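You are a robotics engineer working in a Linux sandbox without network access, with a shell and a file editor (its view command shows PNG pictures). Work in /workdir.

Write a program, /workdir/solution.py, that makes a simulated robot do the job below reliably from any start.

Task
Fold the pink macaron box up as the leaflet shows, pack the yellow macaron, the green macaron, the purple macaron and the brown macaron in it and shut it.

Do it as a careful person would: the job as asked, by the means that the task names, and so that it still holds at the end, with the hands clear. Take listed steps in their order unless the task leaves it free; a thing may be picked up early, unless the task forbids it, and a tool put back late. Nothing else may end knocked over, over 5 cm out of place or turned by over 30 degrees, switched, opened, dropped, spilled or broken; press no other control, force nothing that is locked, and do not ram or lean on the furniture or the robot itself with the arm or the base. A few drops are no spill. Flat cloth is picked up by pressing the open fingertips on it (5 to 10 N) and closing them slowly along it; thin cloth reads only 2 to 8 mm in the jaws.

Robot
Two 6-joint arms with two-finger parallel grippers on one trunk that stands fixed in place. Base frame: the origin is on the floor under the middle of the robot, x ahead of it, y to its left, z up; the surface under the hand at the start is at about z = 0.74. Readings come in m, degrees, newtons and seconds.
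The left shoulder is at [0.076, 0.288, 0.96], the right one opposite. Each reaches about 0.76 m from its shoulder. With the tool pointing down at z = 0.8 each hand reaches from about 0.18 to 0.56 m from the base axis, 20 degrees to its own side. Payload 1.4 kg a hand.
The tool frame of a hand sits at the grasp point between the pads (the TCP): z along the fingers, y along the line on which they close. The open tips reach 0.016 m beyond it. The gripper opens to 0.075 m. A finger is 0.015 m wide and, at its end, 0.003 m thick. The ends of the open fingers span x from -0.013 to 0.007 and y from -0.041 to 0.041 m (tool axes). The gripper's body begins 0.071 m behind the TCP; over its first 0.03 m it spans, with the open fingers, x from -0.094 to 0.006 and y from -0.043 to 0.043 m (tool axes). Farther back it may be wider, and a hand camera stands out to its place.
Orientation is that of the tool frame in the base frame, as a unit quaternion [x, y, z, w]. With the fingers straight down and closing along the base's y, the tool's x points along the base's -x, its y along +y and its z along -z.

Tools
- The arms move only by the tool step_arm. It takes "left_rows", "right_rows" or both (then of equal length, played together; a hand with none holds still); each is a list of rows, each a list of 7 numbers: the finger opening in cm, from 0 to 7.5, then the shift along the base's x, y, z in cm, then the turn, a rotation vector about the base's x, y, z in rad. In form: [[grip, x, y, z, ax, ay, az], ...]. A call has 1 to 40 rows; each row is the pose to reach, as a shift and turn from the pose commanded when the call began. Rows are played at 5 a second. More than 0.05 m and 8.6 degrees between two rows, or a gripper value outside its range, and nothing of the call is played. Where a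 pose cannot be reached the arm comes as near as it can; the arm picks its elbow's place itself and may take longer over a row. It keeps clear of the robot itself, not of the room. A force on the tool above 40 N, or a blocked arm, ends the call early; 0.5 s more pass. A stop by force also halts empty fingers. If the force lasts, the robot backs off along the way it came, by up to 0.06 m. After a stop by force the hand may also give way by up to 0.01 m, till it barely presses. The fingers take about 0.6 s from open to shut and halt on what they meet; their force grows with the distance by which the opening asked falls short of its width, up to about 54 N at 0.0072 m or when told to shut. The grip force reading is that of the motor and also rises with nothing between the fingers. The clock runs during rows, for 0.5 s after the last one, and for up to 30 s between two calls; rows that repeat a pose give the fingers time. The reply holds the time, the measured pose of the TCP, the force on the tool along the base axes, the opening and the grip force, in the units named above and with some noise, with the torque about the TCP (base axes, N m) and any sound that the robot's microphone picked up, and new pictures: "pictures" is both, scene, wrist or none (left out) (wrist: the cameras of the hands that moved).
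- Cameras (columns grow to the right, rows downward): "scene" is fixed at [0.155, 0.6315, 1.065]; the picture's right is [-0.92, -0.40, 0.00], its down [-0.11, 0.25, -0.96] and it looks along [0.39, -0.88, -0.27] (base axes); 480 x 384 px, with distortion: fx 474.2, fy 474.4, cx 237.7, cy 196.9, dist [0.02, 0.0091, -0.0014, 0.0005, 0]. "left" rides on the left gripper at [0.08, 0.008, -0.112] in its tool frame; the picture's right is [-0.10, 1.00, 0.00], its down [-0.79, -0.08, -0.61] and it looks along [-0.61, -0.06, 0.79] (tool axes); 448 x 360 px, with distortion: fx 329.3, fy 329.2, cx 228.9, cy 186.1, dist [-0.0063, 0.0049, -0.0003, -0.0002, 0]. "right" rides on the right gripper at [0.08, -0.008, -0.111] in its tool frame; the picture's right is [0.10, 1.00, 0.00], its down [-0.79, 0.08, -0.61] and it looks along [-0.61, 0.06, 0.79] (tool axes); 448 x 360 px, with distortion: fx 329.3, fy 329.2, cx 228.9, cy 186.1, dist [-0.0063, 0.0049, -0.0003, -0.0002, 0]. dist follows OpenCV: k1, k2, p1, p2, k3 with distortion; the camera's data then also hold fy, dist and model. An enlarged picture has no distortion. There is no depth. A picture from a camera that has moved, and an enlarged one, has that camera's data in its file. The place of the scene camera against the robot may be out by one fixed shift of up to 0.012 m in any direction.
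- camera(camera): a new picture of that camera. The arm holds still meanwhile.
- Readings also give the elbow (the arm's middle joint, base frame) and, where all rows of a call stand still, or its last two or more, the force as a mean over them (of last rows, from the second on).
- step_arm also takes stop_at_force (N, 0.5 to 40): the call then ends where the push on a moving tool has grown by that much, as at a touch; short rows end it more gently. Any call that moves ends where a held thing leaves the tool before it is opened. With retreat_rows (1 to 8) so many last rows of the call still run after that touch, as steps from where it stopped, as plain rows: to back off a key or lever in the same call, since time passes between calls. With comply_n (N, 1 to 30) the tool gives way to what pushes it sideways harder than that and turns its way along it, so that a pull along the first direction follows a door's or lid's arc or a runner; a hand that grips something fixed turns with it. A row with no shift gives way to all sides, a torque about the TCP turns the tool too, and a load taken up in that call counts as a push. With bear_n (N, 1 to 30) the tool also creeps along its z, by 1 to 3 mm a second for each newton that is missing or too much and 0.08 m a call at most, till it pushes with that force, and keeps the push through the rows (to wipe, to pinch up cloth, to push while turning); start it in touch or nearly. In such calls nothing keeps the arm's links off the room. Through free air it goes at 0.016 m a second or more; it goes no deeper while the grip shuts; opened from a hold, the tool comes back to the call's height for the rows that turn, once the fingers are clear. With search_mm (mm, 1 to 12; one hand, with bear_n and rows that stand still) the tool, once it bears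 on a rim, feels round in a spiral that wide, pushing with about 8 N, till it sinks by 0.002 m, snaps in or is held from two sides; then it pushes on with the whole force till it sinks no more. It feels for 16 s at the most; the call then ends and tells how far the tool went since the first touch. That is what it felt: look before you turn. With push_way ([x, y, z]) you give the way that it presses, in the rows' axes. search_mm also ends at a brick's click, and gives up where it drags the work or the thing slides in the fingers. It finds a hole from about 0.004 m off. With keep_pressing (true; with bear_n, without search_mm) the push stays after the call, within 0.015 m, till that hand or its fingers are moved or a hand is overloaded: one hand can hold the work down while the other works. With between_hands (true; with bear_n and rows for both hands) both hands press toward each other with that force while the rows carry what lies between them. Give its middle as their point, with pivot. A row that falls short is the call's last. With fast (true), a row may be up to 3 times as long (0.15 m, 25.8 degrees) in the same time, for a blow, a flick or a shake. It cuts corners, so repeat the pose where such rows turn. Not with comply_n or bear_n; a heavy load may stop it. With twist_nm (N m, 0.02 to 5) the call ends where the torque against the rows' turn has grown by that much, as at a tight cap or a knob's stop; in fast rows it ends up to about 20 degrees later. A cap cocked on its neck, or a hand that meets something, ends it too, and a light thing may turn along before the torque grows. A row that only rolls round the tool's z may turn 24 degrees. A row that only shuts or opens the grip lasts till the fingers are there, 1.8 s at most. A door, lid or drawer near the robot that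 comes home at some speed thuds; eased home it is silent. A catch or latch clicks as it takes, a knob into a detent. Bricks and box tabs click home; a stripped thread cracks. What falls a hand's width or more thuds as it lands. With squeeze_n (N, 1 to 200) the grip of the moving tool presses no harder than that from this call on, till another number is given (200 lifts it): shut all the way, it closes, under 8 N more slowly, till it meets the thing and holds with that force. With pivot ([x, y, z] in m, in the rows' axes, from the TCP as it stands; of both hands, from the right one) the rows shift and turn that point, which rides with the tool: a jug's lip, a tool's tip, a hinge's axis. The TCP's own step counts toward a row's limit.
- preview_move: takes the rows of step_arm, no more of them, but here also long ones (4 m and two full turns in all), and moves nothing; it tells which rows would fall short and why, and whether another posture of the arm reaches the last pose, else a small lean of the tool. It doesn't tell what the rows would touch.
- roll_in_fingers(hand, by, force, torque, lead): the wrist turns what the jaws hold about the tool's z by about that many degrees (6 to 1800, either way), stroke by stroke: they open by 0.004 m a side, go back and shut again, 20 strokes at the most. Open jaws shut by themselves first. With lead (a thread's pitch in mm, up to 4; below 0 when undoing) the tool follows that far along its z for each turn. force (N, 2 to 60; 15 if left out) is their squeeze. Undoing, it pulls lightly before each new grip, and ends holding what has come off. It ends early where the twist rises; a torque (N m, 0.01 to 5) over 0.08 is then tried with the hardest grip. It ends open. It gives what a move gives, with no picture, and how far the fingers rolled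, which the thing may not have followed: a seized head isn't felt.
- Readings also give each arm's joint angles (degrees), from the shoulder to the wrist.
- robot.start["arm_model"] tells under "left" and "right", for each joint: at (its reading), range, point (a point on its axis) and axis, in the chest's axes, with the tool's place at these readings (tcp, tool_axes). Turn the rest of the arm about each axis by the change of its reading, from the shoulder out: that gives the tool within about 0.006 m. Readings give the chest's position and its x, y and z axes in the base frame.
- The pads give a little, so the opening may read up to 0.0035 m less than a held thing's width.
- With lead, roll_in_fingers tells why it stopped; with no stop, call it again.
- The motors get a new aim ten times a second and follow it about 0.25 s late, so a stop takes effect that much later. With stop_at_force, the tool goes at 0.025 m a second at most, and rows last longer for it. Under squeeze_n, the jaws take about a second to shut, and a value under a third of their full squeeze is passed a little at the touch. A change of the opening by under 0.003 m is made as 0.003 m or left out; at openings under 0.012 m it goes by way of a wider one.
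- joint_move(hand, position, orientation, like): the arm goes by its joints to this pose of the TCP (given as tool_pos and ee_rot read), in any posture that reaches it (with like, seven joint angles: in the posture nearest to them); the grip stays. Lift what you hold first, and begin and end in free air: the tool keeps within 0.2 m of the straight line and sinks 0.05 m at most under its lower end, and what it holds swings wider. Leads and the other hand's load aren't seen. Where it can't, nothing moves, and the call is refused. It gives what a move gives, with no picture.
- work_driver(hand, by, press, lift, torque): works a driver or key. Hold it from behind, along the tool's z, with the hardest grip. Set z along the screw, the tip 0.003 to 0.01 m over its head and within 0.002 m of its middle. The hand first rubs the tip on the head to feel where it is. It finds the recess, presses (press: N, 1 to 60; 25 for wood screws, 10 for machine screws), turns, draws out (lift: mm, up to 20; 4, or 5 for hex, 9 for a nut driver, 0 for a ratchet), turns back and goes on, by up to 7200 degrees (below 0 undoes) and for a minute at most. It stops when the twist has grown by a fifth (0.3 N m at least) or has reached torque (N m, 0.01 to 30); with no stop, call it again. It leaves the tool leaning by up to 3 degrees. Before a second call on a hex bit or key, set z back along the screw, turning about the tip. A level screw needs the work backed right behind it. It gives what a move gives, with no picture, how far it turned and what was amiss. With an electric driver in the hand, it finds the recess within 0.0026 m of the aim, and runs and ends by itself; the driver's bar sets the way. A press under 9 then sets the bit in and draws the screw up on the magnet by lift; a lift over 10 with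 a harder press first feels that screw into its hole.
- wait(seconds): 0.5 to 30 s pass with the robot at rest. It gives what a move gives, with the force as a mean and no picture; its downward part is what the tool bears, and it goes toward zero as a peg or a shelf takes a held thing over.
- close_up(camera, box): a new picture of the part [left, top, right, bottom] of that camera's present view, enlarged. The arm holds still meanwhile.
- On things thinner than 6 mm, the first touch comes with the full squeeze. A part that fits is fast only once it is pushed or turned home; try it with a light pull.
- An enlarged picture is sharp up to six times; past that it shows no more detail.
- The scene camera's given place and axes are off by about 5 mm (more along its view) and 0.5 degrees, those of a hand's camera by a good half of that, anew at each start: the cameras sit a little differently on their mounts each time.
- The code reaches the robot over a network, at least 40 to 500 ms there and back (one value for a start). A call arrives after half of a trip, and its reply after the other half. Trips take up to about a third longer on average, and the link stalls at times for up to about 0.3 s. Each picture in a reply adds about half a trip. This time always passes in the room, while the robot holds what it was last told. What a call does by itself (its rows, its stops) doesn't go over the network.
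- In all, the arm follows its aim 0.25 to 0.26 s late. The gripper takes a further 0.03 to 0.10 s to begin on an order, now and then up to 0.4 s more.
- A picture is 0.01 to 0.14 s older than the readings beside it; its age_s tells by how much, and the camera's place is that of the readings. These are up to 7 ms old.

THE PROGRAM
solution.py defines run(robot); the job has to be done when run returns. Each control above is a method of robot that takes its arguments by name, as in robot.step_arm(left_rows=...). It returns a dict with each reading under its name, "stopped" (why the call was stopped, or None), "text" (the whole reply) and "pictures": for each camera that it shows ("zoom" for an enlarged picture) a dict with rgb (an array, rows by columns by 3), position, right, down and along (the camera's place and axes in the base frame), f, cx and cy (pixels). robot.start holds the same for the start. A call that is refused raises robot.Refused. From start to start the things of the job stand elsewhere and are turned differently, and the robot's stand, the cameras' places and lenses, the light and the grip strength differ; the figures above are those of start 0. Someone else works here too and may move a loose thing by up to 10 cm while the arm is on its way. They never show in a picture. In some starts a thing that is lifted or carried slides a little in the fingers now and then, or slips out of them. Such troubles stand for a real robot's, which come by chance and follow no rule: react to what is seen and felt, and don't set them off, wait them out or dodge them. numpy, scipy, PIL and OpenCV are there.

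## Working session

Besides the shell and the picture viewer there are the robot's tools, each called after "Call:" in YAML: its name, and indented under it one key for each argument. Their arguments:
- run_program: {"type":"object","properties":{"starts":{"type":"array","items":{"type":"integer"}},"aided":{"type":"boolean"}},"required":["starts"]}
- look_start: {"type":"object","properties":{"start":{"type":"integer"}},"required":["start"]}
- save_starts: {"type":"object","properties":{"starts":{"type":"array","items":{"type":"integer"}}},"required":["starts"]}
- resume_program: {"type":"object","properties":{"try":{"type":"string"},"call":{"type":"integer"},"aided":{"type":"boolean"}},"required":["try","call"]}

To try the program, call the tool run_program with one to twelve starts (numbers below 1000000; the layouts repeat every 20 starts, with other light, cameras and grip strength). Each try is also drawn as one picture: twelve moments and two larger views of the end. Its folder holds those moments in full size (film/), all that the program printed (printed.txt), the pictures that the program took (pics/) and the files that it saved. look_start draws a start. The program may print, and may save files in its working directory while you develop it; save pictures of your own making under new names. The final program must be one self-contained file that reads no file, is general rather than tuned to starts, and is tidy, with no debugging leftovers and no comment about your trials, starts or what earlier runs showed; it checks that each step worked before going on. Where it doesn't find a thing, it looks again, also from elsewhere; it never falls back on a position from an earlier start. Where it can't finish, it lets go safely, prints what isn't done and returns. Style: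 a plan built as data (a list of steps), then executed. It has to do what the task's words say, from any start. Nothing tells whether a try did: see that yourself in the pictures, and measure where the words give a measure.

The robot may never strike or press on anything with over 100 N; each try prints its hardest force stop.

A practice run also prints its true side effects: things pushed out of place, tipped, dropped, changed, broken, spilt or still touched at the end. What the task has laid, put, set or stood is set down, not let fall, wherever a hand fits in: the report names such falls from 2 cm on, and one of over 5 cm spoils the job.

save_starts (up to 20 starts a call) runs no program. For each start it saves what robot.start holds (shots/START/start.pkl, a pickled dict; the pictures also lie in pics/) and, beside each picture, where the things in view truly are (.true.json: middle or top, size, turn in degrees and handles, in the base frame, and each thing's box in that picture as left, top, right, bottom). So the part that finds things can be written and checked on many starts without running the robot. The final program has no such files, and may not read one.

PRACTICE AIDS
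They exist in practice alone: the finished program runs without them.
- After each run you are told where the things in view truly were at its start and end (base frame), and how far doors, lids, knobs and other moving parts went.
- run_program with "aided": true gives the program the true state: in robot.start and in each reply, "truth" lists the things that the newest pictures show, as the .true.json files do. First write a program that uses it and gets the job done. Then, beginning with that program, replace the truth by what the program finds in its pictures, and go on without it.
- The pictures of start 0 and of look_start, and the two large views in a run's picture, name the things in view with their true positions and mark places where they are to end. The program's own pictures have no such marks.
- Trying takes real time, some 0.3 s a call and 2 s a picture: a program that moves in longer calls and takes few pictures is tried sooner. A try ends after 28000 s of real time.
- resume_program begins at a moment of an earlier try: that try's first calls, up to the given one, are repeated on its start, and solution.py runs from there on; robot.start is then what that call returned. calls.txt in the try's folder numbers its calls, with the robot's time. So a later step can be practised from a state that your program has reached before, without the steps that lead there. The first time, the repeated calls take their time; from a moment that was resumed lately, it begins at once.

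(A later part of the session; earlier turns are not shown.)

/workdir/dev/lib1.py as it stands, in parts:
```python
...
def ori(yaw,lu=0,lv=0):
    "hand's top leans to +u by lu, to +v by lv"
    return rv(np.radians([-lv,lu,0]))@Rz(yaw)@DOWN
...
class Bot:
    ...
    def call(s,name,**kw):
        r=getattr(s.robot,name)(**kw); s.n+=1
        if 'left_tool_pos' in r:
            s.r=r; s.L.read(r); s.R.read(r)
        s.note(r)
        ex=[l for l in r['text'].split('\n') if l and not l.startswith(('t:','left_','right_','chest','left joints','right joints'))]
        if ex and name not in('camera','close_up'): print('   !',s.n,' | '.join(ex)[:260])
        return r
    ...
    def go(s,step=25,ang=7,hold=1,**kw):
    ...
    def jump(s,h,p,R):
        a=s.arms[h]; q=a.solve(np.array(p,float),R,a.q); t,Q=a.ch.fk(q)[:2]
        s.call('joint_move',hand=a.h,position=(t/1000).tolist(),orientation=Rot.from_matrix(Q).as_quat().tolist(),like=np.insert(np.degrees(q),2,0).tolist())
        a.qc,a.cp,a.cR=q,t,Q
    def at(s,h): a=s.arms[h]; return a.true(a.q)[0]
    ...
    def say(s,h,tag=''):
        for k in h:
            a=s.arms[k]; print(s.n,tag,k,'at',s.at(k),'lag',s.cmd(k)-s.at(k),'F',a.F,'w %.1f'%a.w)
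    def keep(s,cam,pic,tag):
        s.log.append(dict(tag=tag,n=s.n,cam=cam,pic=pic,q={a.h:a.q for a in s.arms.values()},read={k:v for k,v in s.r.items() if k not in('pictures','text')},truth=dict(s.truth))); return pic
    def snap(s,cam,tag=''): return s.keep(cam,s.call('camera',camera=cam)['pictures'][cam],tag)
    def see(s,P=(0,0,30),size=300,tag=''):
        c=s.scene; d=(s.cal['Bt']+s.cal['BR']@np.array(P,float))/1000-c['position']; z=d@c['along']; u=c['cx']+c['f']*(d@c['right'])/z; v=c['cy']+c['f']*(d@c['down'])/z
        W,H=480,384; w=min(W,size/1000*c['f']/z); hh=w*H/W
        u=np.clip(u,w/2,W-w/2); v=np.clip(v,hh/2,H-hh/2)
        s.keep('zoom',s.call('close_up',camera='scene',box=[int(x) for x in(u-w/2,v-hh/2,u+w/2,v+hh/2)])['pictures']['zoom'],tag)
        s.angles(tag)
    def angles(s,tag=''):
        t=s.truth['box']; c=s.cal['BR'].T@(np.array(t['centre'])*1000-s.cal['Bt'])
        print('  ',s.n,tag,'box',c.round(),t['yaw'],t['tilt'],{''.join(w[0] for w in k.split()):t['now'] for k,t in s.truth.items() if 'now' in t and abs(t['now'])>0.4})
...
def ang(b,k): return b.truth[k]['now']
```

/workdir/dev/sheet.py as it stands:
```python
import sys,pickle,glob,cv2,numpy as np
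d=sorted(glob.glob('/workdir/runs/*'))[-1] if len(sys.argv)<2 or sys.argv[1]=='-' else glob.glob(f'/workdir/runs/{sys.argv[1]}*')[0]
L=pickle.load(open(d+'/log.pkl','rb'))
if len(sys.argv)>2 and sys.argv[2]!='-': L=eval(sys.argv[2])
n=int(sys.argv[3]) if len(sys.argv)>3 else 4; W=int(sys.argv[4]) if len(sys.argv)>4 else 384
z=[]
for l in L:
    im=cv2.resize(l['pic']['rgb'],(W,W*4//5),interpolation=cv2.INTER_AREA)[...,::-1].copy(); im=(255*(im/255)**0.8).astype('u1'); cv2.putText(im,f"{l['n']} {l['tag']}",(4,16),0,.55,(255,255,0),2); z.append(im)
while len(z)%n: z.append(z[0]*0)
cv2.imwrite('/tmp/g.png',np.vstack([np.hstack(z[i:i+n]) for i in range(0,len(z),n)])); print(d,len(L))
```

Call:
run_program:
  starts: [2]
  aided: true

```text
start 2: the program ran to its end; ended at 30 s after 24 calls; force stops 0; side effects: mac box back is still touched; picture: runs/008_start2/film.png
truly, at the start (base frame, m): pink macaron box middle [0.332, -0.008, 0.741], turned -173.0 degrees; macaron middle [0.535, 0.101, 0.757], turned 91.0 degrees; pink macaron box inside top [0.332, -0.009, 0.743], turned -173.0 degrees; macaron middle [0.537, 0.021, 0.757], turned 131.0 degrees; macaron middle [0.538, -0.059, 0.757], turned 171.0 degrees; macaron middle [0.54, -0.139, 0.757], turned -149.0 degrees; pink macaron box back wall middle [0.343, -0.108, 0.741], turned to -0.0 degrees (shut 90.0, open 0.0); pink macaron box right back ear middle [0.249, -0.118, 0.741], turned to 0.0 degrees (shut 90.0, open 0.0); pink macaron box lid middle [0.355, -0.203, 0.741], turned to 0.0 degrees (shut 90.0, open 0.0); pink macaron box right lid wing middle [0.27, -0.216, 0.741], turned to 0.0 degrees (shut 90.0, open 0.0); pink macaron box right side middle [0.237, -0.019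, 0.741], turned to -0.0 degrees (shut 90.0, open 0.0); pink macaron box left back ear middle [0.438, -0.096, 0.741], turned to 0.0 degrees (shut 90.0, open 0.0); pink macaron box left lid wing middle [0.44, -0.196, 0.741], turned to 0.0 degrees (shut 90.0, open 0.0); pink macaron box right front ear middle [0.225, 0.083, 0.741], turned to -0.0 degrees (shut 90.0, open 0.0); pink macaron box left side middle [0.427, 0.003, 0.741], turned to -0.0 degrees (shut 90.0, open 0.0); pink macaron box front wall middle [0.32, 0.092, 0.741], turned to -0.0 degrees (shut 90.0, open 0.0)
truly, at the end (base frame, m): pink macaron box middle [0.328, -0.004, 0.741], turned -172.0 degrees; macaron middle [0.535, 0.101, 0.757], turned 91.0 degrees; pink macaron box inside top [0.328, -0.006, 0.743], turned -172.0 degrees; macaron middle [0.537, 0.021, 0.757], turned 131.0 degrees; macaron middle [0.538, -0.059, 0.757], turned 171.0 degrees; macaron middle [0.54, -0.139, 0.757], turned -149.0 degrees; pink macaron box back wall middle [0.342, -0.104, 0.741], turned to -0.0 degrees (shut 90.0, open 0.0); pink macaron box left side middle [0.423, 0.009, 0.742], turned to 0.0 degrees (shut 90.0, open 0.0); pink macaron box right back ear middle [0.247, -0.117, 0.742], turned to 0.0 degrees (shut 90.0, open 0.0); pink macaron box left front ear middle [0.409, 0.11, 0.742], turned to -0.0 degrees (shut 90.0, open 0.0); pink macaron box lid middle [0.355, -0.199, 0.742], turned to 0.0 degrees (shut 90.0, open 0.0); pink macaron box right lid wing middle [0.271, -0.213, 0.742], turned to 0.0 degrees (shut 90.0, open 0.0); pink macaron box left back ear middle [0.436, -0.09, 0.742], turned to 0.0 degrees (shut 90.0, open 0.0); pink macaron box front wall middle [0.314, 0.096, 0.742], turned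 to -0.0 degrees (shut 90.0, open 0.0); pink macaron box right side middle [0.233, -0.017, 0.742], turned to 0.0 degrees (shut 90.0, open 0.0); pink macaron box left lid wing middle [0.44, -0.19, 0.742], turned to 0.0 degrees (shut 90.0, open 0.0)
truly, parts that move: pink macaron box back wall turns from 90 (shut) to 0 (open) degrees: -0 at the start, -0 to -0 on the way, -0 at the end; pink macaron box right back ear turns from 90 (shut) to 0 (open) degrees: 0 at the start, 0 to 0 on the way, 0 at the end; pink macaron box lid turns from 90 (shut) to 0 (open) degrees: 0 at the start, 0 to 0 on the way, 0 at the end; pink macaron box right lid wing turns from 90 (shut) to 0 (open) degrees: 0 at the start, 0 to 0 on the way, 0 at the end; pink macaron box right side turns from 90 (shut) to 0 (open) degrees: -0 at the start, -0 to -0 on the way, 0 at the end; pink macaron box left back ear turns from 90 (shut) to 0 (open) degrees: 0 at the start, 0 to 0 on the way, 0 at the end; pink macaron box left lid wing turns from 90 (shut) to 0 (open) degrees: 0 at the start, 0 to 0 on the way, 0 at the end; pink macaron box right front ear turns from 90 (shut) to 0 (open) degrees: -0 at the start, -0 to -0 on the way, -0 at the end
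4  R at [ -22.5 -104.3    3. ] lag [ 2.5 -0.7 -5. ] F [-0.  -2.9  8.8] w 0.0
   5  box [0. 2. 1.] -174.0 0 {}
in5 z0 1.9944260561188862 [-3.8  2.5  4.2]
   in 128.5/2.8 F7,2 | 127.6/2.9 F8,1 | 125.3/2.8 F8,0 | 121.7/2.9 F6,0 | 118.9/2.7 F8,0
   13 in5 box [0. 2. 1.] -174.0 0 {}
   up 115.3/3.3 F6,-2 a-0.0 | 113.6/4.6 F2,-3 a-0.0 | 113.6/6.2 F5,-2 a0.0 | 109.8/8.1 F4,-2 a0.0 | 109.4/10.5 F3,-2 a0.0 | 109.8/14.1 F1,-2 a0.0
   22 in5 box [-3.  4.  1.] -172.0 0 {}
LIMIT left [ 33.3  80.1  23.4  92.   75.4 -49.7]
   ! 23 left hand out of reach, approached as far as the arm can: row 3 (row 3: joint 4 at its end (1 is at the shoulder); short by 0.004 m and 1.0 degrees)
SHORT
23  L at [133.6  43.2  37.2] lag [0. 0. 0.] F [-6.6  4.2  0.5] w 75.0
23  R at [ -22.9 -102.5    2.9] lag [ 2.9 -2.5 -4.9] F [-0.1 -1.7  7.2] w 0.0
   24  box [-3.  4.  1.] -172.0 0 {}
```

```bash
cd /workdir/dev; python3 sheet.py - 'L[1:]' 6 260
```

```text
/workdir/runs/008_start2 4
```

View /tmp/g.png

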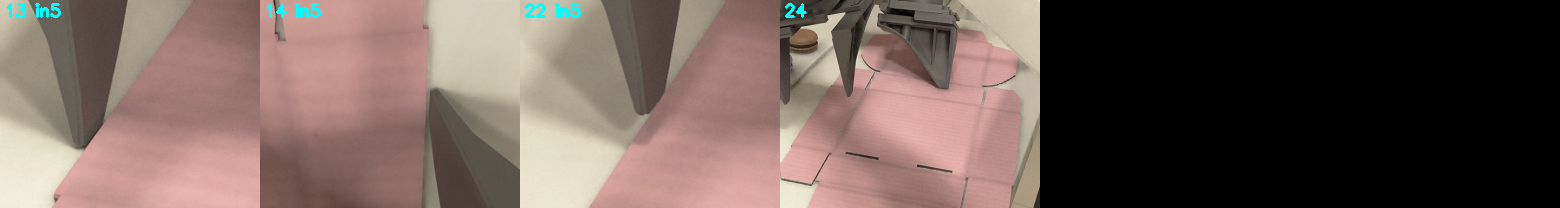

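```bash
cd /workdir/dev; cat > e3.py <<'E'
def main(b):
    b.jump('L',(0,170,150),ori(0)); b.jump('R',(-20,-130,150),ori(20))
    b.go(R=[((0,-40,25),ori(0,0,-15),0)])
    b.go(R=[((0,-40,-5),)],step=4,hold=2); b.say('R'); b.see()
    for name,tip,Q,g in (('in5',37.5,ori(0,0,5),75),('in25',37.5,ori(0,0,25),75),('in50',37.5,ori(0,0,50),75),('closed35',0,ori(0,0,35),0),('edge',0,ori(-90,0,0),0),('edge30',0,ori(-90,0,30),0)):
        b.L.tip=np.array([0,tip,16])
        b.go(L=[((0,190,40),Q,g),((0,190,12),)])
        b.go(L=[((0,190,-3),)],step=4,hold=2); z0=b.at('L')[2]; print(name,'z0 %.1f'%z0,b.L.F)
        o=[]
        for v in (182,176,170,164,160): 
            b.go(L=[((0,v,z0-0.5),)],step=2,hold=1); o.append('%.1f/%.1f F%.0f,%.0f'%(*b.at('L')[[1,2]],*b.L.F[[1,2]]))
        print('   in',' | '.join(o)); b.keep('z',b.call('close_up',camera='left',box=[260,90,380,186] if tip else [170,90,290,186])['pictures']['zoom'],name); b.snap('scene'); b.log.pop()
        o=[]
        for z in (3,5,7,9,12,16):
            b.go(L=[((0,160,z0+z),)],step=1.5,hold=1); o.append('%.1f/%.1f F%.0f,%.0f a%.1f'%(*b.at('L')[[1,2]],*b.L.F[[1,2]],ang(b,'inner wall')))
        print('   up',' | '.join(o)); b.see((0,170,5),100,name)
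        b.go(L=[((0,200,20),)]); b.angles()
        if b.truth['inner wall']['centre'][2]>0.744: break
E
cat cal2.py lib1.py e3.py > ../solution.py
```

```text
(no output)
```

Call:
run_program:
  starts: [2]
  aided: true

```text
start 2: the program ran to its end; ended at 146 s after 107 calls; force stops 2, the hardest at 47 N; side effects: mac box is still touched; picture: runs/009_start2/film.png
truly, at the start (base frame, m): pink macaron box middle [0.332, -0.008, 0.741], turned -173.0 degrees; macaron middle [0.535, 0.101, 0.757], turned 91.0 degrees; pink macaron box inside top [0.332, -0.009, 0.743], turned -173.0 degrees; macaron middle [0.537, 0.021, 0.757], turned 131.0 degrees; macaron middle [0.538, -0.059, 0.757], turned 171.0 degrees; macaron middle [0.54, -0.139, 0.757], turned -149.0 degrees; pink macaron box back wall middle [0.343, -0.108, 0.741], turned to -0.0 degrees (shut 90.0, open 0.0); pink macaron box right back ear middle [0.249, -0.118, 0.741], turned to 0.0 degrees (shut 90.0, open 0.0); pink macaron box lid middle [0.355, -0.203, 0.741], turned to 0.0 degrees (shut 90.0, open 0.0); pink macaron box right lid wing middle [0.27, -0.216, 0.741], turned to 0.0 degrees (shut 90.0, open 0.0); pink macaron box right side middle [0.237, -0.019, 0.741], turned to -0.0 degrees (shut 90.0, open 0.0); pink macaron box left back ear middle [0.438, -0.096, 0.741], turned to 0.0 degrees (shut 90.0, open 0.0); pink macaron box left lid wing middle [0.44, -0.196, 0.741], turned to 0.0 degrees (shut 90.0, open 0.0); pink macaron box right front ear middle [0.225, 0.083, 0.741], turned to -0.0 degrees (shut 90.0, open 0.0); pink macaron box left side middle [0.427, 0.003, 0.741], turned to -0.0 degrees (shut 90.0, open 0.0); pink macaron box front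 wall middle [0.32, 0.092, 0.741], turned to -0.0 degrees (shut 90.0, open 0.0)
truly, at the end (base frame, m): pink macaron box middle [0.332, -0.016, 0.741], turned -174.0 degrees; macaron middle [0.535, 0.101, 0.757], turned 91.0 degrees; pink macaron box inside top [0.332, -0.018, 0.743], turned -174.0 degrees; macaron middle [0.537, 0.021, 0.757], turned 131.0 degrees; macaron middle [0.538, -0.059, 0.757], turned 171.0 degrees; pink macaron box back wall middle [0.343, -0.117, 0.741], turned to 0.0 degrees (shut 90.0, open 0.0); pink macaron box inner wall middle [0.316, 0.138, 0.742], turned to -0.0 degrees (shut 90.0, open 0.0); pink macaron box wall top middle [0.319, 0.111, 0.742], turned to -0.0 degrees (shut 90.0, open 0.0); pink macaron box right side middle [0.237, -0.026, 0.742], turned to 0.1 degrees (shut 90.0, open 0.0); pink macaron box left side middle [0.427, -0.006, 0.742], turned to 0.1 degrees (shut 90.0, open 0.0); pink macaron box right back ear middle [0.248, -0.126, 0.742], turned to 0.2 degrees (shut 90.0, open 0.0); pink macaron box left back ear middle [0.438, -0.106, 0.742], turned to 0.1 degrees (shut 90.0, open 0.0); pink macaron box front wall middle [0.322, 0.084, 0.742], turned to 0.0 degrees (shut 90.0, open 0.0); beaded ring middle [0.33, 0.345, 0.745], turned -90.0 degrees; pink macaron box right front ear middle [0.226, 0.075, 0.742], turned to 0.3 degrees (shut 90.0, open 0.0); pink macaron box left front ear middle [0.416, 0.096, 0.742], turned to 0.4 degrees (shut 90.0, open 0.0)
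truly, parts that move: pink macaron box back wall turns from 90 (shut) to 0 (open) degrees: -0 at the start, -0 to 0.1 on the way, 0 at the end; pink macaron box right back ear turns from 90 (shut) to 0 (open) degrees: 0 at the start, 0 to 0.2 on the way, 0.2 at the end; pink macaron box lid turns from 90 (shut) to 0 (open) degrees: 0 at the start, 0 to 0 on the way, -0 at the end; pink macaron box right lid wing turns from 90 (shut) to 0 (open) degrees: 0 at the start, 0 to 0 on the way, 0 at the end; pink macaron box right side turns from 90 (shut) to 0 (open) degrees: -0 at the start, -0 to 0.1 on the way, 0.1 at the end; pink macaron box left back ear turns from 90 (shut) to 0 (open) degrees: 0 at the start, 0 to 0.2 on the way, 0.1 at the end; pink macaron box left lid wing turns from 90 (shut) to 0 (open) degrees: 0 at the start, 0 to 0 on the way, 0 at the end; pink macaron box right front ear turns from 90 (shut) to 0 (open) degrees: -0 at the start, -0 to 0.4 on the way, 0.3 at the end
.6/4.1 F14,13 a1.3 | 169.7/4.5 F10,8 a1.3 | 169.7/4.6 F9,3 a1.3 | 169.6/4.9 F5,-3 a1.3 | 169.2/7.4 F5,-4 a1.3 | 169.0/11.0 F2,-3 a1.4
   72 closed35 box [-1. -7.  1.] -174.0 0 {'fw': 3.9, 'iw': 1.4, 'wt': 1.8}
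   ! 73 stops so far: 1, the hardest at 47 N
   73  box [-1. -7.  1.] -174.0 0 {'iw': 1.3, 'wt': 1.2}
   ! 74 stops so far: 1, the hardest at 47 N
   ! 75 stops so far: 1, the hardest at 47 N
edge z0 1.6 [-2.1 -0.6 20.4]
   ! 76 stops so far: 1, the hardest at 47 N
   ! 77 stops so far: 1, the hardest at 47 N
   ! 78 stops so far: 1, the hardest at 47 N
   ! 79 stops so far: 1, the hardest at 47 N
   ! 80 stops so far: 1, the hardest at 47 N
   in 190.5/2.3 F4,8 | 188.6/2.9 F5,4 | 182.3/2.5 F6,4 | 178.5/2.9 F5,6 | 177.9/2.8 F7,3
   ! 83 stops so far: 1, the hardest at 47 N
   ! 84 stops so far: 1, the hardest at 47 N
   ! 85 stops so far: 1, the hardest at 47 N
   ! 86 stops so far: 1, the hardest at 47 N
   ! 87 stops so far: 1, the hardest at 47 N
   ! 88 stops so far: 1, the hardest at 47 N
   up 177.0/3.9 F5,-2 a1.3 | 176.0/5.1 F4,-4 a1.3 | 174.5/6.1 F3,-4 a1.3 | 174.1/8.3 F2,-4 a1.3 | 173.9/11.2 F3,-3 a1.3 | 165.3/13.9 F0,-2 a1.3
   89 edge box [-1. -7.  1.] -174.0 0 {'fw': 0.5, 'iw': 1.3, 'wt': 1.2}
   ! 90 stops so far: 1, the hardest at 47 N
   90  box [-1. -7.  1.] -174.0 0 {'fw': 0.5, 'iw': 1.3, 'wt': 1.2}
   ! 91 stops so far: 1, the hardest at 47 N
   ! 92 stops so far: 2, the hardest at 47 N | stopped in row 6 (left hand): the force on the tool passed its limit at 44 N (the readings are from after the stop); the commanded pose is now the measured one
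edge30 z0 5.7 [-6.6  9.1 39. ]
   ! 93 stops so far: 2, the hardest at 47 N
   ! 94 stops so far: 2, the hardest at 47 N
   ! 95 stops so far: 2, the hardest at 47 N
   ! 96 stops so far: 2, the hardest at 47 N
   ! 97 stops so far: 2, the hardest at 47 N
   in 184.2/7.3 F1,1 | 177.7/6.7 F1,3 | 171.7/6.9 F2,2 | 167.9/6.4 F2,3 | 166.3/6.3 F4,3
   ! 100 stops so far: 2, the hardest at 47 N
   ! 101 stops so far: 2, the hardest at 47 N
   ! 102 stops so far: 2, the hardest at 47 N
   ! 103 stops so far: 2, the hardest at 47 N
   ! 104 stops so far: 2, the hardest at 47 N
   ! 105 stops so far: 2, the hardest at 47 N
   up 164.4/7.9 F1,-3 a-0.0 | 163.2/11.2 F0,-3 a-0.0 | 162.5/13.2 F-0,-4 a-0.0 | 163.2/14.9 F-0,-3 a-0.0 | 162.4/18.2 F1,-3 a-0.0 | 163.4/22.1 F0,-4 a-0.0
   106 edge30 box [-1. -8.  1.] -174.0 0 {}
   ! 107 stops so far: 2, the hardest at 47 N
   107  box [-1. -8.  1.] -174.0 0 {}
```

```bash
cd /workdir/dev; python3 sheet.py - 'L[1:]' 4 300; head -12 $(ls -d ../runs/*|tail -1)/printed.txt
```

```text
/workdir/runs/009_start2 12
4  R at [ -1.2 -41.7   2.2] lag [ 1.2  1.7 -7.2] F [-0.2 -4.6 14.4] w 0.0
   5  box [0. 0. 1.] -173.0 0 {}
in5 z0 2.1 [ 1.2  0.1 14.1]
   in 188.0/2.9 F4,2 | 182.4/2.6 F4,3 | 174.9/2.9 F4,2 | 174.3/2.5 F5,4 | 174.0/3.2 F8,3
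   up 174.3/4.5 F4,-2 a0.3 | 173.9/4.8 F5,-3 a0.3 | 173.6/7.0 F4,-4 a0.3 | 173.7/9.0 F5,-3 a0.5 | 173.5/12.2 F4,-3 a1.2 | 173.3/16.3 F4,-4 a2.1
   21 in5 box [0. 0. 1.] -173.0 0 {'fw': 4.9, 'iw': 2.1, 'wt': 2.6}
   22  box [0. 0. 1.] -173.0 0 {'iw': 1.2, 'wt': 1.0}
in25 z0 2.7 [-0.3  5.1 22.1]
   in 189.6/3.5 F7,13 | 188.8/3.1 F10,18 | 188.4/3.0 F12,20 | 187.9/2.9 F13,24 | 187.9/2.7 F14,25
   up 187.8/3.6 F11,13 a1.2 | 175.1/5.1 F4,2 a1.0 | 174.9/5.5 F5,-1 a1.0 | 174.5/6.6 F5,-3 a1.0 | 174.4/8.7 F4,-3 a1.0 | 174.2/13.3 F5,-4 a1.4
   38 in25 box [-1.  1.  1.] -173.0 0 {'fw': 3.5, 'iw': 1.4, 'wt': 1.8}
   39  box [-1.  1.  1.] -173.0 0 {'iw': 1.3, 'wt': 1.2}
```

View /tmp/g.png

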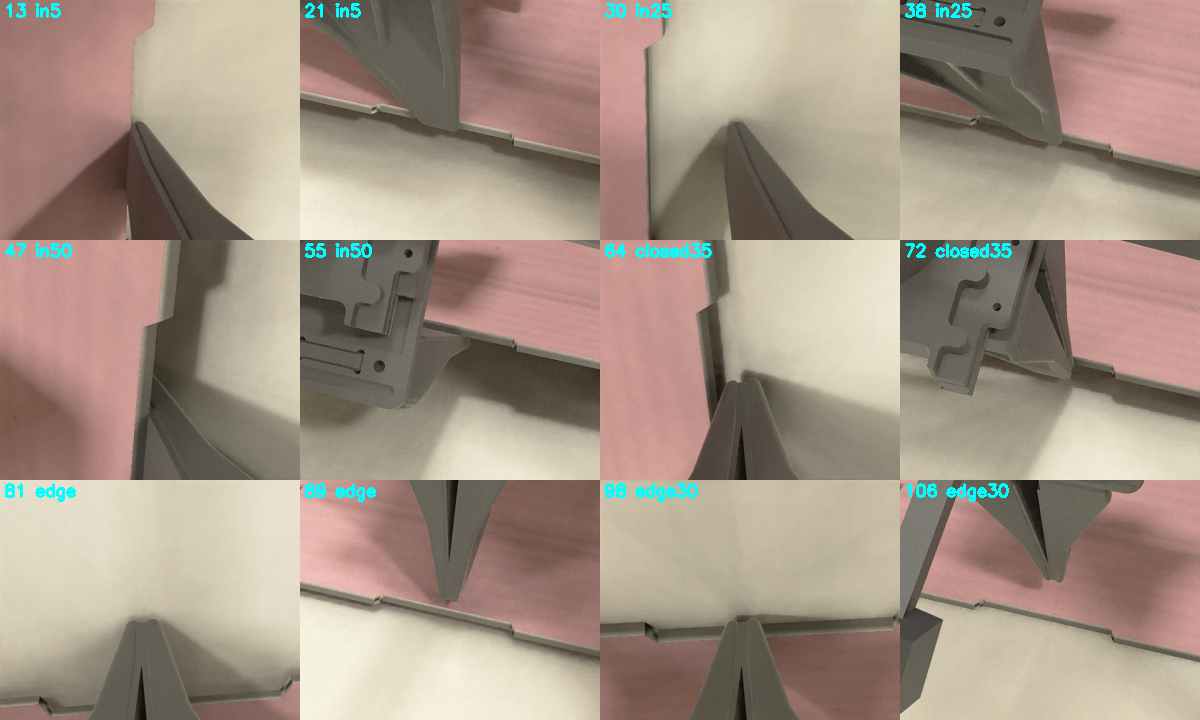

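```bash
cd /workdir/dev; sed -i "s/'left joints','right joints'/'left joints','right joints','stops so far'/" lib1.py
cat > e3.py <<'E'
def main(b):
    b.jump('L',(0,170,150),ori(0)); b.jump('R',(-20,-130,150),ori(20))
    b.go(R=[((0,-55,25),ori(0,0,-25),0)])
    b.go(R=[((0,-55,-4),)],step=4,hold=2); b.say('R'); b.see()
    b.go(L=[((0,186,40),ori(0,0,35),0),((0,186,12),)])
    b.go(L=[((0,186,3),)],step=4,hold=2); b.say('L')
    b.go(L=[((0,164,3),)],step=2,hold=1); b.say('L')
    b.go(L=[((0,164,20),),((0,158,35),),((0,145,45),)],step=2,hold=1); b.say('L');b.see((0,120,30),200)
    b.go(L=[((0,135,30),),((0,120,22),)],step=4,hold=1); b.say('L');b.see((0,120,30),200)
    for v,z in((105,25),(92,28),(78,30),(66,28),(56,24),(48,18)):
        b.go(L=[((0,v+20,z),),((0,v,z),ori(0,0,35 if v>70 else 25))],step=5,hold=1); b.say('L');b.see((0,80,40),220,f'v{v}')
        b.go(L=[((0,v+10,z),),((0,130,12),)],step=8,hold=1); b.angles('  rel'); b.call('wait',seconds=5); b.angles('  5s')
    b.see((0,80,40),220); b.call('wait',seconds=30); b.angles('  30s')
E
cat cal2.py lib1.py e3.py > ../solution.py
```

```text
(no output)
```

Call:
run_program:
  starts: [2]
  aided: true

```text
start 2: the program ran to its end; ended at 128 s after 38 calls; force stops 0; side effects: mac box is still touched; picture: runs/010_start2/film.png
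truly, at the start (base frame, m): pink macaron box middle [0.332, -0.008, 0.741], turned -173.0 degrees; macaron middle [0.535, 0.101, 0.757], turned 91.0 degrees; pink macaron box inside top [0.332, -0.009, 0.743], turned -173.0 degrees; macaron middle [0.537, 0.021, 0.757], turned 131.0 degrees; macaron middle [0.538, -0.059, 0.757], turned 171.0 degrees; macaron middle [0.54, -0.139, 0.757], turned -149.0 degrees; pink macaron box back wall middle [0.343, -0.108, 0.741], turned to -0.0 degrees (shut 90.0, open 0.0); pink macaron box right back ear middle [0.249, -0.118, 0.741], turned to 0.0 degrees (shut 90.0, open 0.0); pink macaron box lid middle [0.355, -0.203, 0.741], turned to 0.0 degrees (shut 90.0, open 0.0); pink macaron box right lid wing middle [0.27, -0.216, 0.741], turned to 0.0 degrees (shut 90.0, open 0.0); pink macaron box right side middle [0.237, -0.019, 0.741], turned to -0.0 degrees (shut 90.0, open 0.0); pink macaron box left back ear middle [0.438, -0.096, 0.741], turned to 0.0 degrees (shut 90.0, open 0.0); pink macaron box left lid wing middle [0.44, -0.196, 0.741], turned to 0.0 degrees (shut 90.0, open 0.0); pink macaron box right front ear middle [0.225, 0.083, 0.741], turned to -0.0 degrees (shut 90.0, open 0.0); pink macaron box left side middle [0.427, 0.003, 0.741], turned to -0.0 degrees (shut 90.0, open 0.0); pink macaron box front wall middle [0.32, 0.092, 0.741], turned to -0.0 degrees (shut 90.0, open 0.0)
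truly, at the end (base frame, m): pink macaron box middle [0.331, -0.004, 0.741], turned -173.0 degrees; macaron middle [0.535, 0.101, 0.757], turned 91.0 degrees; pink macaron box inside top [0.331, -0.005, 0.743], turned -173.0 degrees; macaron middle [0.537, 0.021, 0.757], turned 131.0 degrees; macaron middle [0.538, -0.059, 0.757], turned 171.0 degrees; pink macaron box wall top middle [0.316, 0.124, 0.742], turned to -0.0 degrees (shut 90.0, open 0.0); pink macaron box inner wall middle [0.313, 0.15, 0.742], turned to 0.0 degrees (shut 90.0, open 0.0); pink macaron box front wall middle [0.319, 0.096, 0.741], turned to -0.0 degrees (shut 90.0, open 0.0); pink macaron box back wall middle [0.342, -0.104, 0.742], turned to 0.1 degrees (shut 90.0, open 0.0); pink macaron box left front ear middle [0.414, 0.109, 0.742], turned to -0.0 degrees (shut 90.0, open 0.0); pink macaron box right front ear middle [0.224, 0.087, 0.742], turned to -0.0 degrees (shut 90.0, open 0.0); pink macaron box right back ear middle [0.248, -0.114, 0.742], turned to 0.1 degrees (shut 90.0, open 0.0); pink macaron box left back ear middle [0.437, -0.092, 0.742], turned to 0.1 degrees (shut 90.0, open 0.0); pink macaron box right side middle [0.236, -0.015, 0.742], turned to 0.1 degrees (shut 90.0, open 0.0); pink macaron box left side middle [0.426, 0.007, 0.742], turned to 0.1 degrees (shut 90.0, open 0.0); pink macaron box lid middle [0.353, -0.199, 0.742], turned to -0.1 degrees (shut 90.0, open 0.0)
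truly, parts that move: pink macaron box back wall turns from 90 (shut) to 0 (open) degrees: -0 at the start, -0 to 0.1 on the way, 0.1 at the end; pink macaron box right back ear turns from 90 (shut) to 0 (open) degrees: 0 at the start, 0 to 0.1 on the way, 0.1 at the end; pink macaron box lid turns from 90 (shut) to 0 (open) degrees: 0 at the start, -0.1 to 0 on the way, -0.1 at the end; pink macaron box right lid wing turns from 90 (shut) to 0 (open) degrees: 0 at the start, 0 to 0 on the way, -0 at the end; pink macaron box right side turns from 90 (shut) to 0 (open) degrees: -0 at the start, -0 to 0.1 on the way, 0.1 at the end; pink macaron box left back ear turns from 90 (shut) to 0 (open) degrees: 0 at the start, 0 to 0.1 on the way, 0.1 at the end; pink macaron box left lid wing turns from 90 (shut) to 0 (open) degrees: 0 at the start, 0 to 0 on the way, -0 at the end; pink macaron box right front ear turns from 90 (shut) to 0 (open) degrees: -0 at the start, -0 to -0 on the way, -0 at the end
4  R at [ -2.2 -54.9   2.3] lag [ 2.2 -0.1 -6.3] F [-1.  -4.6 12.3] w 0.0
   5  box [0. 1. 1.] -173.0 0 {}
7  L at [ -1.6 187.1   3.7] lag [ 1.6 -1.1 -0.8] F [-0.8  0.   3.2] w 0.0
8  L at [ -3.4 176.1   3.1] lag [  3.4 -12.   -0.1] F [-1.7 23.9 24.6] w 0.0
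9  L at [  0.8 146.   42.6] lag [-0.8 -1.   2.4] F [ 0.9  0.9 -3.7] w 0.0
   10  box [-1.  2.  1.] -173.0 0 {}
11  L at [ -3.3 120.4  22.5] lag [ 3.3 -0.4 -0.5] F [-2.6  1.4  2.5] w 0.0
   12  box [-1.  2.  1.] -173.0 0 {}
13  L at [ -2.8 106.   26.2] lag [ 2.7 -1.  -1.2] F [-2.1  1.7  1.5] w 0.0
   14 v105 box [-1.  2.  1.] -173.0 0 {}
   15   rel box [-1.  2.  1.] -173.0 0 {}
   16   5s box [-1.  3.  1.] -173.0 0 {}
17  L at [-1.7 92.9 29. ] lag [ 1.7 -0.9 -1.1] F [-3.8  1.4  2.9] w 0.0
   18 v92 box [-1.  3.  1.] -173.0 0 {}
   19   rel box [-1.  3.  1.] -173.0 0 {}
   20   5s box [-1.  3.  1.] -173.0 0 {}
21  L at [-2.7 78.7 30.8] lag [ 2.7 -0.7 -0.8] F [-3.   1.   2.2] w 0.0
   22 v78 box [-1.  3.  1.] -173.0 0 {}
   23   rel box [-1.  3.  1.] -173.0 0 {}
   24   5s box [-1.  3.  1.] -173.0 0 {}
25  L at [ 1.  63.8 30.1] lag [-1.   2.2 -2.1] F [-4.2  2.7  2. ] w 0.0
   26 v66 box [-1.  3.  1.] -173.0 0 {}
   27   rel box [-1.  4.  1.] -173.0 0 {}
   28   5s box [-1.  4.  1.] -173.0 0 {}
29  L at [ 1.  54.4 24.9] lag [-1.   1.6 -0.9] F [-4.9  2.1  0.8] w 0.0
   30 v56 box [-1.  4.  1.] -173.0 0 {}
   31   rel box [-1.  4.  1.] -173.0 0 {}
   32   5s box [-1.  4.  1.] -173.0 0 {}
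33  L at [-0.1 47.7 18.6] lag [ 0.1  0.3 -0.6] F [-4.   2.3  2.3] w 0.0
   34 v48 box [-1.  4.  1.] -173.0 0 {}
   35   rel box [-1.  4.  1.] -173.0 0 {}
   36   5s box [-1.  4.  1.] -173.0 0 {}
   37  box [-1.  4.  1.] -173.0 0 {}
   38   30s box [-1.  4.  1.] -173.0 0 {}
```

```bash
cd /workdir/dev; python3 sheet.py - 'L[1:]' 5 280
```

```text
/workdir/runs/010_start2 9
```

View /tmp/g.png

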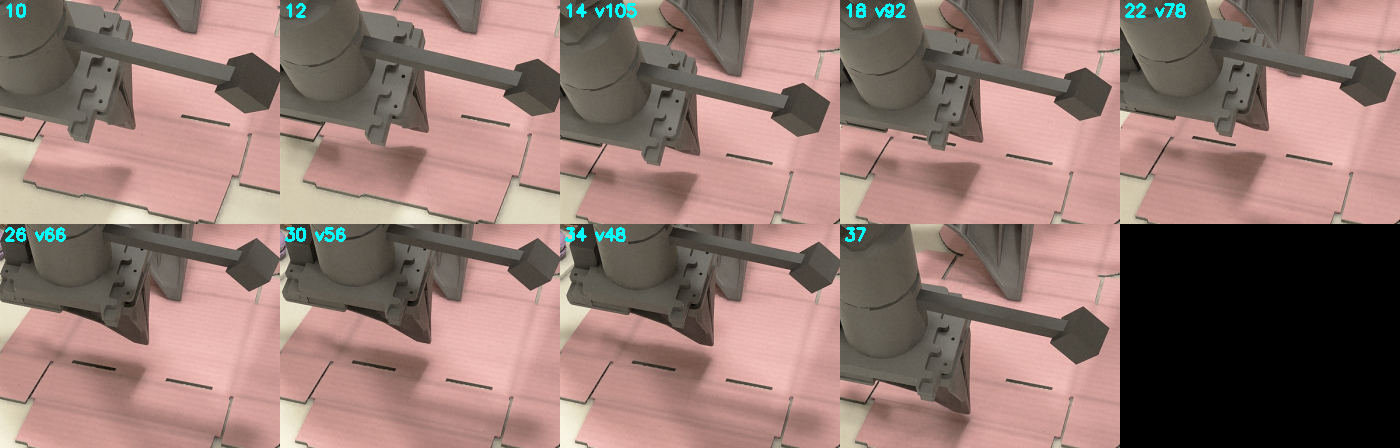

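```bash
cd /workdir/dev; cat > e3.py <<'E'
def main(b):
    b.jump('L',(60,170,150),ori(0)); b.jump('R',(0,-130,150),ori(20))
    b.go(R=[((60,-60,25),ori(0,0,-20),0)])
    b.go(R=[((60,-60,-4),)],step=4,hold=2); b.say('R'); b.see()
    b.L.tip=np.array([0,37.5,16]); U=94
    b.go(L=[((U,139,40),ori(0,0,8),75),((U,139,10),)])
    b.go(L=[((U,139,0),)],step=3,hold=2); b.say('L'); z0=b.at('L')[2]
    b.go(L=[((U,121,z0+.3),)],step=3,hold=2); b.say('L')
    def arc(r,a): t=np.radians(a); return ((U,73+r*np.cos(t),z0+r*np.sin(t)),)
    for a in (10,25,40):
        b.go(L=[arc(47,a-5),arc(47,a)],step=2); b.say('L'); b.angles(f'a{a}')
    b.see((U,100,25),160)
    b.go(L=[arc(70,40)],step=4); b.angles('rel');b.call('wait',seconds=5); b.angles('  5s')
    b.go(L=[((U,140,8),ori(0,0,25))],step=8);b.see((U,100,25),160)
    for v,z in((112,12),(95,25),(74,30),(62,28),(52,22),(45,16)):
        b.go(L=[((U,v+15,z),),((U,v,z),)],step=5,hold=1); b.say('L');b.see((U,80,30),160,f'v{v}')
        b.go(L=[((U,v+10,z),),((U,125,10),)],step=8,hold=1); b.angles('  rel'); b.call('wait',seconds=5); b.angles('  5s')
    b.see((U,80,40),160); b.call('wait',seconds=30); b.angles('  30s')
E
cat cal2.py lib1.py e3.py > ../solution.py
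```

```text
(no output)
```

Call:
run_program:
  starts: [2]
  aided: true

```text
start 2: the program ran to its end; ended at 134 s after 42 calls; force stops 0; side effects: mac box is still touched; picture: runs/011_start2/film.png
truly, at the start (base frame, m): pink macaron box middle [0.332, -0.008, 0.741], turned -173.0 degrees; macaron middle [0.535, 0.101, 0.757], turned 91.0 degrees; pink macaron box inside top [0.332, -0.009, 0.743], turned -173.0 degrees; macaron middle [0.537, 0.021, 0.757], turned 131.0 degrees; macaron middle [0.538, -0.059, 0.757], turned 171.0 degrees; macaron middle [0.54, -0.139, 0.757], turned -149.0 degrees; pink macaron box back wall middle [0.343, -0.108, 0.741], turned to -0.0 degrees (shut 90.0, open 0.0); pink macaron box right back ear middle [0.249, -0.118, 0.741], turned to 0.0 degrees (shut 90.0, open 0.0); pink macaron box lid middle [0.355, -0.203, 0.741], turned to 0.0 degrees (shut 90.0, open 0.0); pink macaron box right lid wing middle [0.27, -0.216, 0.741], turned to 0.0 degrees (shut 90.0, open 0.0); pink macaron box right side middle [0.237, -0.019, 0.741], turned to -0.0 degrees (shut 90.0, open 0.0); pink macaron box left back ear middle [0.438, -0.096, 0.741], turned to 0.0 degrees (shut 90.0, open 0.0); pink macaron box left lid wing middle [0.44, -0.196, 0.741], turned to 0.0 degrees (shut 90.0, open 0.0); pink macaron box right front ear middle [0.225, 0.083, 0.741], turned to -0.0 degrees (shut 90.0, open 0.0); pink macaron box left side middle [0.427, 0.003, 0.741], turned to -0.0 degrees (shut 90.0, open 0.0); pink macaron box front wall middle [0.32, 0.092, 0.741], turned to -0.0 degrees (shut 90.0, open 0.0)
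truly, at the end (base frame, m): pink macaron box middle [0.331, -0.006, 0.741], turned -173.0 degrees; macaron middle [0.535, 0.101, 0.757], turned 91.0 degrees; pink macaron box inside top [0.331, -0.008, 0.743], turned -173.0 degrees; macaron middle [0.537, 0.021, 0.757], turned 131.0 degrees; macaron middle [0.538, -0.059, 0.757], turned 171.0 degrees; macaron middle [0.54, -0.139, 0.757], turned -149.0 degrees; pink macaron box left front ear middle [0.417, 0.081, 0.771], turned to 84.1 degrees (shut 90.0, open 0.0); pink macaron box left back ear middle [0.438, -0.094, 0.742], turned to 0.1 degrees (shut 90.0, open 0.0); pink macaron box back wall middle [0.343, -0.106, 0.741], turned to 0.1 degrees (shut 90.0, open 0.0); pink macaron box left side middle [0.426, 0.005, 0.742], turned to 0.1 degrees (shut 90.0, open 0.0); pink macaron box front wall middle [0.32, 0.094, 0.742], turned to -0.0 degrees (shut 90.0, open 0.0); pink macaron box wall top middle [0.316, 0.121, 0.742], turned to -0.0 degrees (shut 90.0, open 0.0); pink macaron box inner wall middle [0.313, 0.148, 0.742], turned to -0.0 degrees (shut 90.0, open 0.0); pink macaron box left lid wing middle [0.439, -0.194, 0.742], turned to 0.0 degrees (shut 90.0, open 0.0); pink macaron box lid middle [0.354, -0.201, 0.742], turned to -0.1 degrees (shut 90.0, open 0.0); long plate middle [0.537, -0.019, 0.743], turned -89.0 degrees
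truly, parts that move: pink macaron box back wall turns from 90 (shut) to 0 (open) degrees: -0 at the start, -0 to 0.1 on the way, 0.1 at the end; pink macaron box right back ear turns from 90 (shut) to 0 (open) degrees: 0 at the start, 0 to 0 on the way, 0 at the end; pink macaron box lid turns from 90 (shut) to 0 (open) degrees: 0 at the start, -0.1 to 0 on the way, -0.1 at the end; pink macaron box right lid wing turns from 90 (shut) to 0 (open) degrees: 0 at the start, 0 to 0 on the way, 0 at the end; pink macaron box right side turns from 90 (shut) to 0 (open) degrees: -0 at the start, -0 to -0 on the way, -0 at the end; pink macaron box left back ear turns from 90 (shut) to 0 (open) degrees: 0 at the start, 0 to 0.1 on the way, 0.1 at the end; pink macaron box left lid wing turns from 90 (shut) to 0 (open) degrees: 0 at the start, 0 to 0 on the way, 0 at the end; pink macaron box right front ear turns from 90 (shut) to 0 (open) degrees: -0 at the start, -0 to -0 on the way, -0 at the end
4  R at [ 57.7 -60.    2.5] lag [ 2.3 -0.  -6.5] F [ 0.2 -1.8  9.6] w 0.0
   5  box [0. 0. 1.] -173.0 0 {}
7  L at [ 94.9 140.1   2.6] lag [-0.9 -1.  -2.6] F [-0.1  0.5  2.9] w 75.0
8  L at [ 94.5 129.6   4.5] lag [-0.5 -8.6 -1.6] F [-5.2  6.   1.2] w 75.0
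9  L at [ 95.  129.    7.4] lag [-1.  -9.7  3.4] F [ 1.5  3.8 -2.4] w 75.0
   9 a10 box [0. 0. 1.] -173.0 0 {'lfe': 2.9}
10  L at [ 94.8 127.2  18.9] lag [ -0.8 -11.6   3.6] F [ 1.7  3.6 -3.7] w 75.0
   10 a25 box [0. 0. 1.] -173.0 0 {'lfe': 14.2}
11  L at [ 94.5 122.9  29.9] lag [ -0.5 -13.9   2.9] F [ 0.5  4.  -2. ] w 75.0
   11 a40 box [0. 0. 1.] -173.0 0 {'lfe': 25.6}
   12  box [0. 0. 1.] -173.0 0 {'lfe': 25.6}
   13 rel box [0. 0. 1.] -173.0 0 {'lfe': 7.6}
   14   5s box [0. 0. 1.] -173.0 0 {'lfe': 7.6}
   16  box [0. 0. 1.] -173.0 0 {'lfe': 7.6}
17  L at [ 93.2 119.9  11.5] lag [ 0.8 -7.8  0.5] F [-5.3  3.9  1.9] w 75.0
   18 v112 box [0. 1. 1.] -173.0 0 {'lfe': 23.2}
   19   rel box [0. 1. 1.] -173.0 0 {'lfe': 16.1}
   20   5s box [0. 1. 1.] -173.0 0 {'lfe': 15.6}
21  L at [ 93.  102.   24.6] lag [ 1.  -6.9  0.4] F [-4.5  3.2  2.4] w 75.0
   22 v95 box [0. 1. 1.] -173.0 0 {'lfe': 48.2}
   23   rel box [0. 1. 1.] -173.0 0 {'lfe': 21.7}
   24   5s box [0. 1. 1.] -173.0 0 {'lfe': 21.7}
25  L at [95.9 76.1 30.1] lag [-1.9 -2.1 -0.1] F [-5.6  4.   0.4] w 75.0
   26 v74 box [0. 1. 1.] -173.0 0 {'lfe': 82.9}
   27   rel box [0. 1. 1.] -173.0 0 {'lfe': 40.9}
   28   5s box [0. 1. 1.] -173.0 0 {'lfe': 40.9}
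29  L at [95.  63.7 29.1] lag [-1.1 -1.7 -1.1] F [-6.   4.   1.6] w 75.0
   30 v62 box [0. 1. 1.] -173.0 0 {'lfe': 110.2}
   31   rel box [0. 1. 1.] -173.0 0 {'lfe': 56.1}
   32   5s box [0. 1. 1.] -173.0 0 {'lfe': 56.1}
33  L at [94.4 55.2 21.2] lag [-0.5 -3.2  0.8] F [-5.   3.4  2.1] w 75.0
   34 v52 box [0. 1. 1.] -173.0 0 {'lfe': 136.9}
   35   rel box [0. 1. 1.] -173.0 0 {'lfe': 71.8}
   36   5s box [-1.  1.  1.] -173.0 0 {'lfe': 71.8}
37  L at [95.5 47.5 16.5] lag [-1.5 -2.5 -0.5] F [-6.2  2.5  2.3] w 75.0
   38 v45 box [-1.  1.  1.] -173.0 0 {'lfe': 155.8}
   39   rel box [-1.  2.  1.] -173.0 0 {'lfe': 84.1}
   40   5s box [-1.  2.  1.] -173.0 0 {'lfe': 84.1}
   41  box [-1.  2.  1.] -173.0 0 {'lfe': 84.1}
   42   30s box [-1.  2.  1.] -173.0 0 {'lfe': 84.1}
```

```bash
cd /workdir/dev; python3 sheet.py - 'L[1:]' 5 280
```

```text
/workdir/runs/011_start2 9
```

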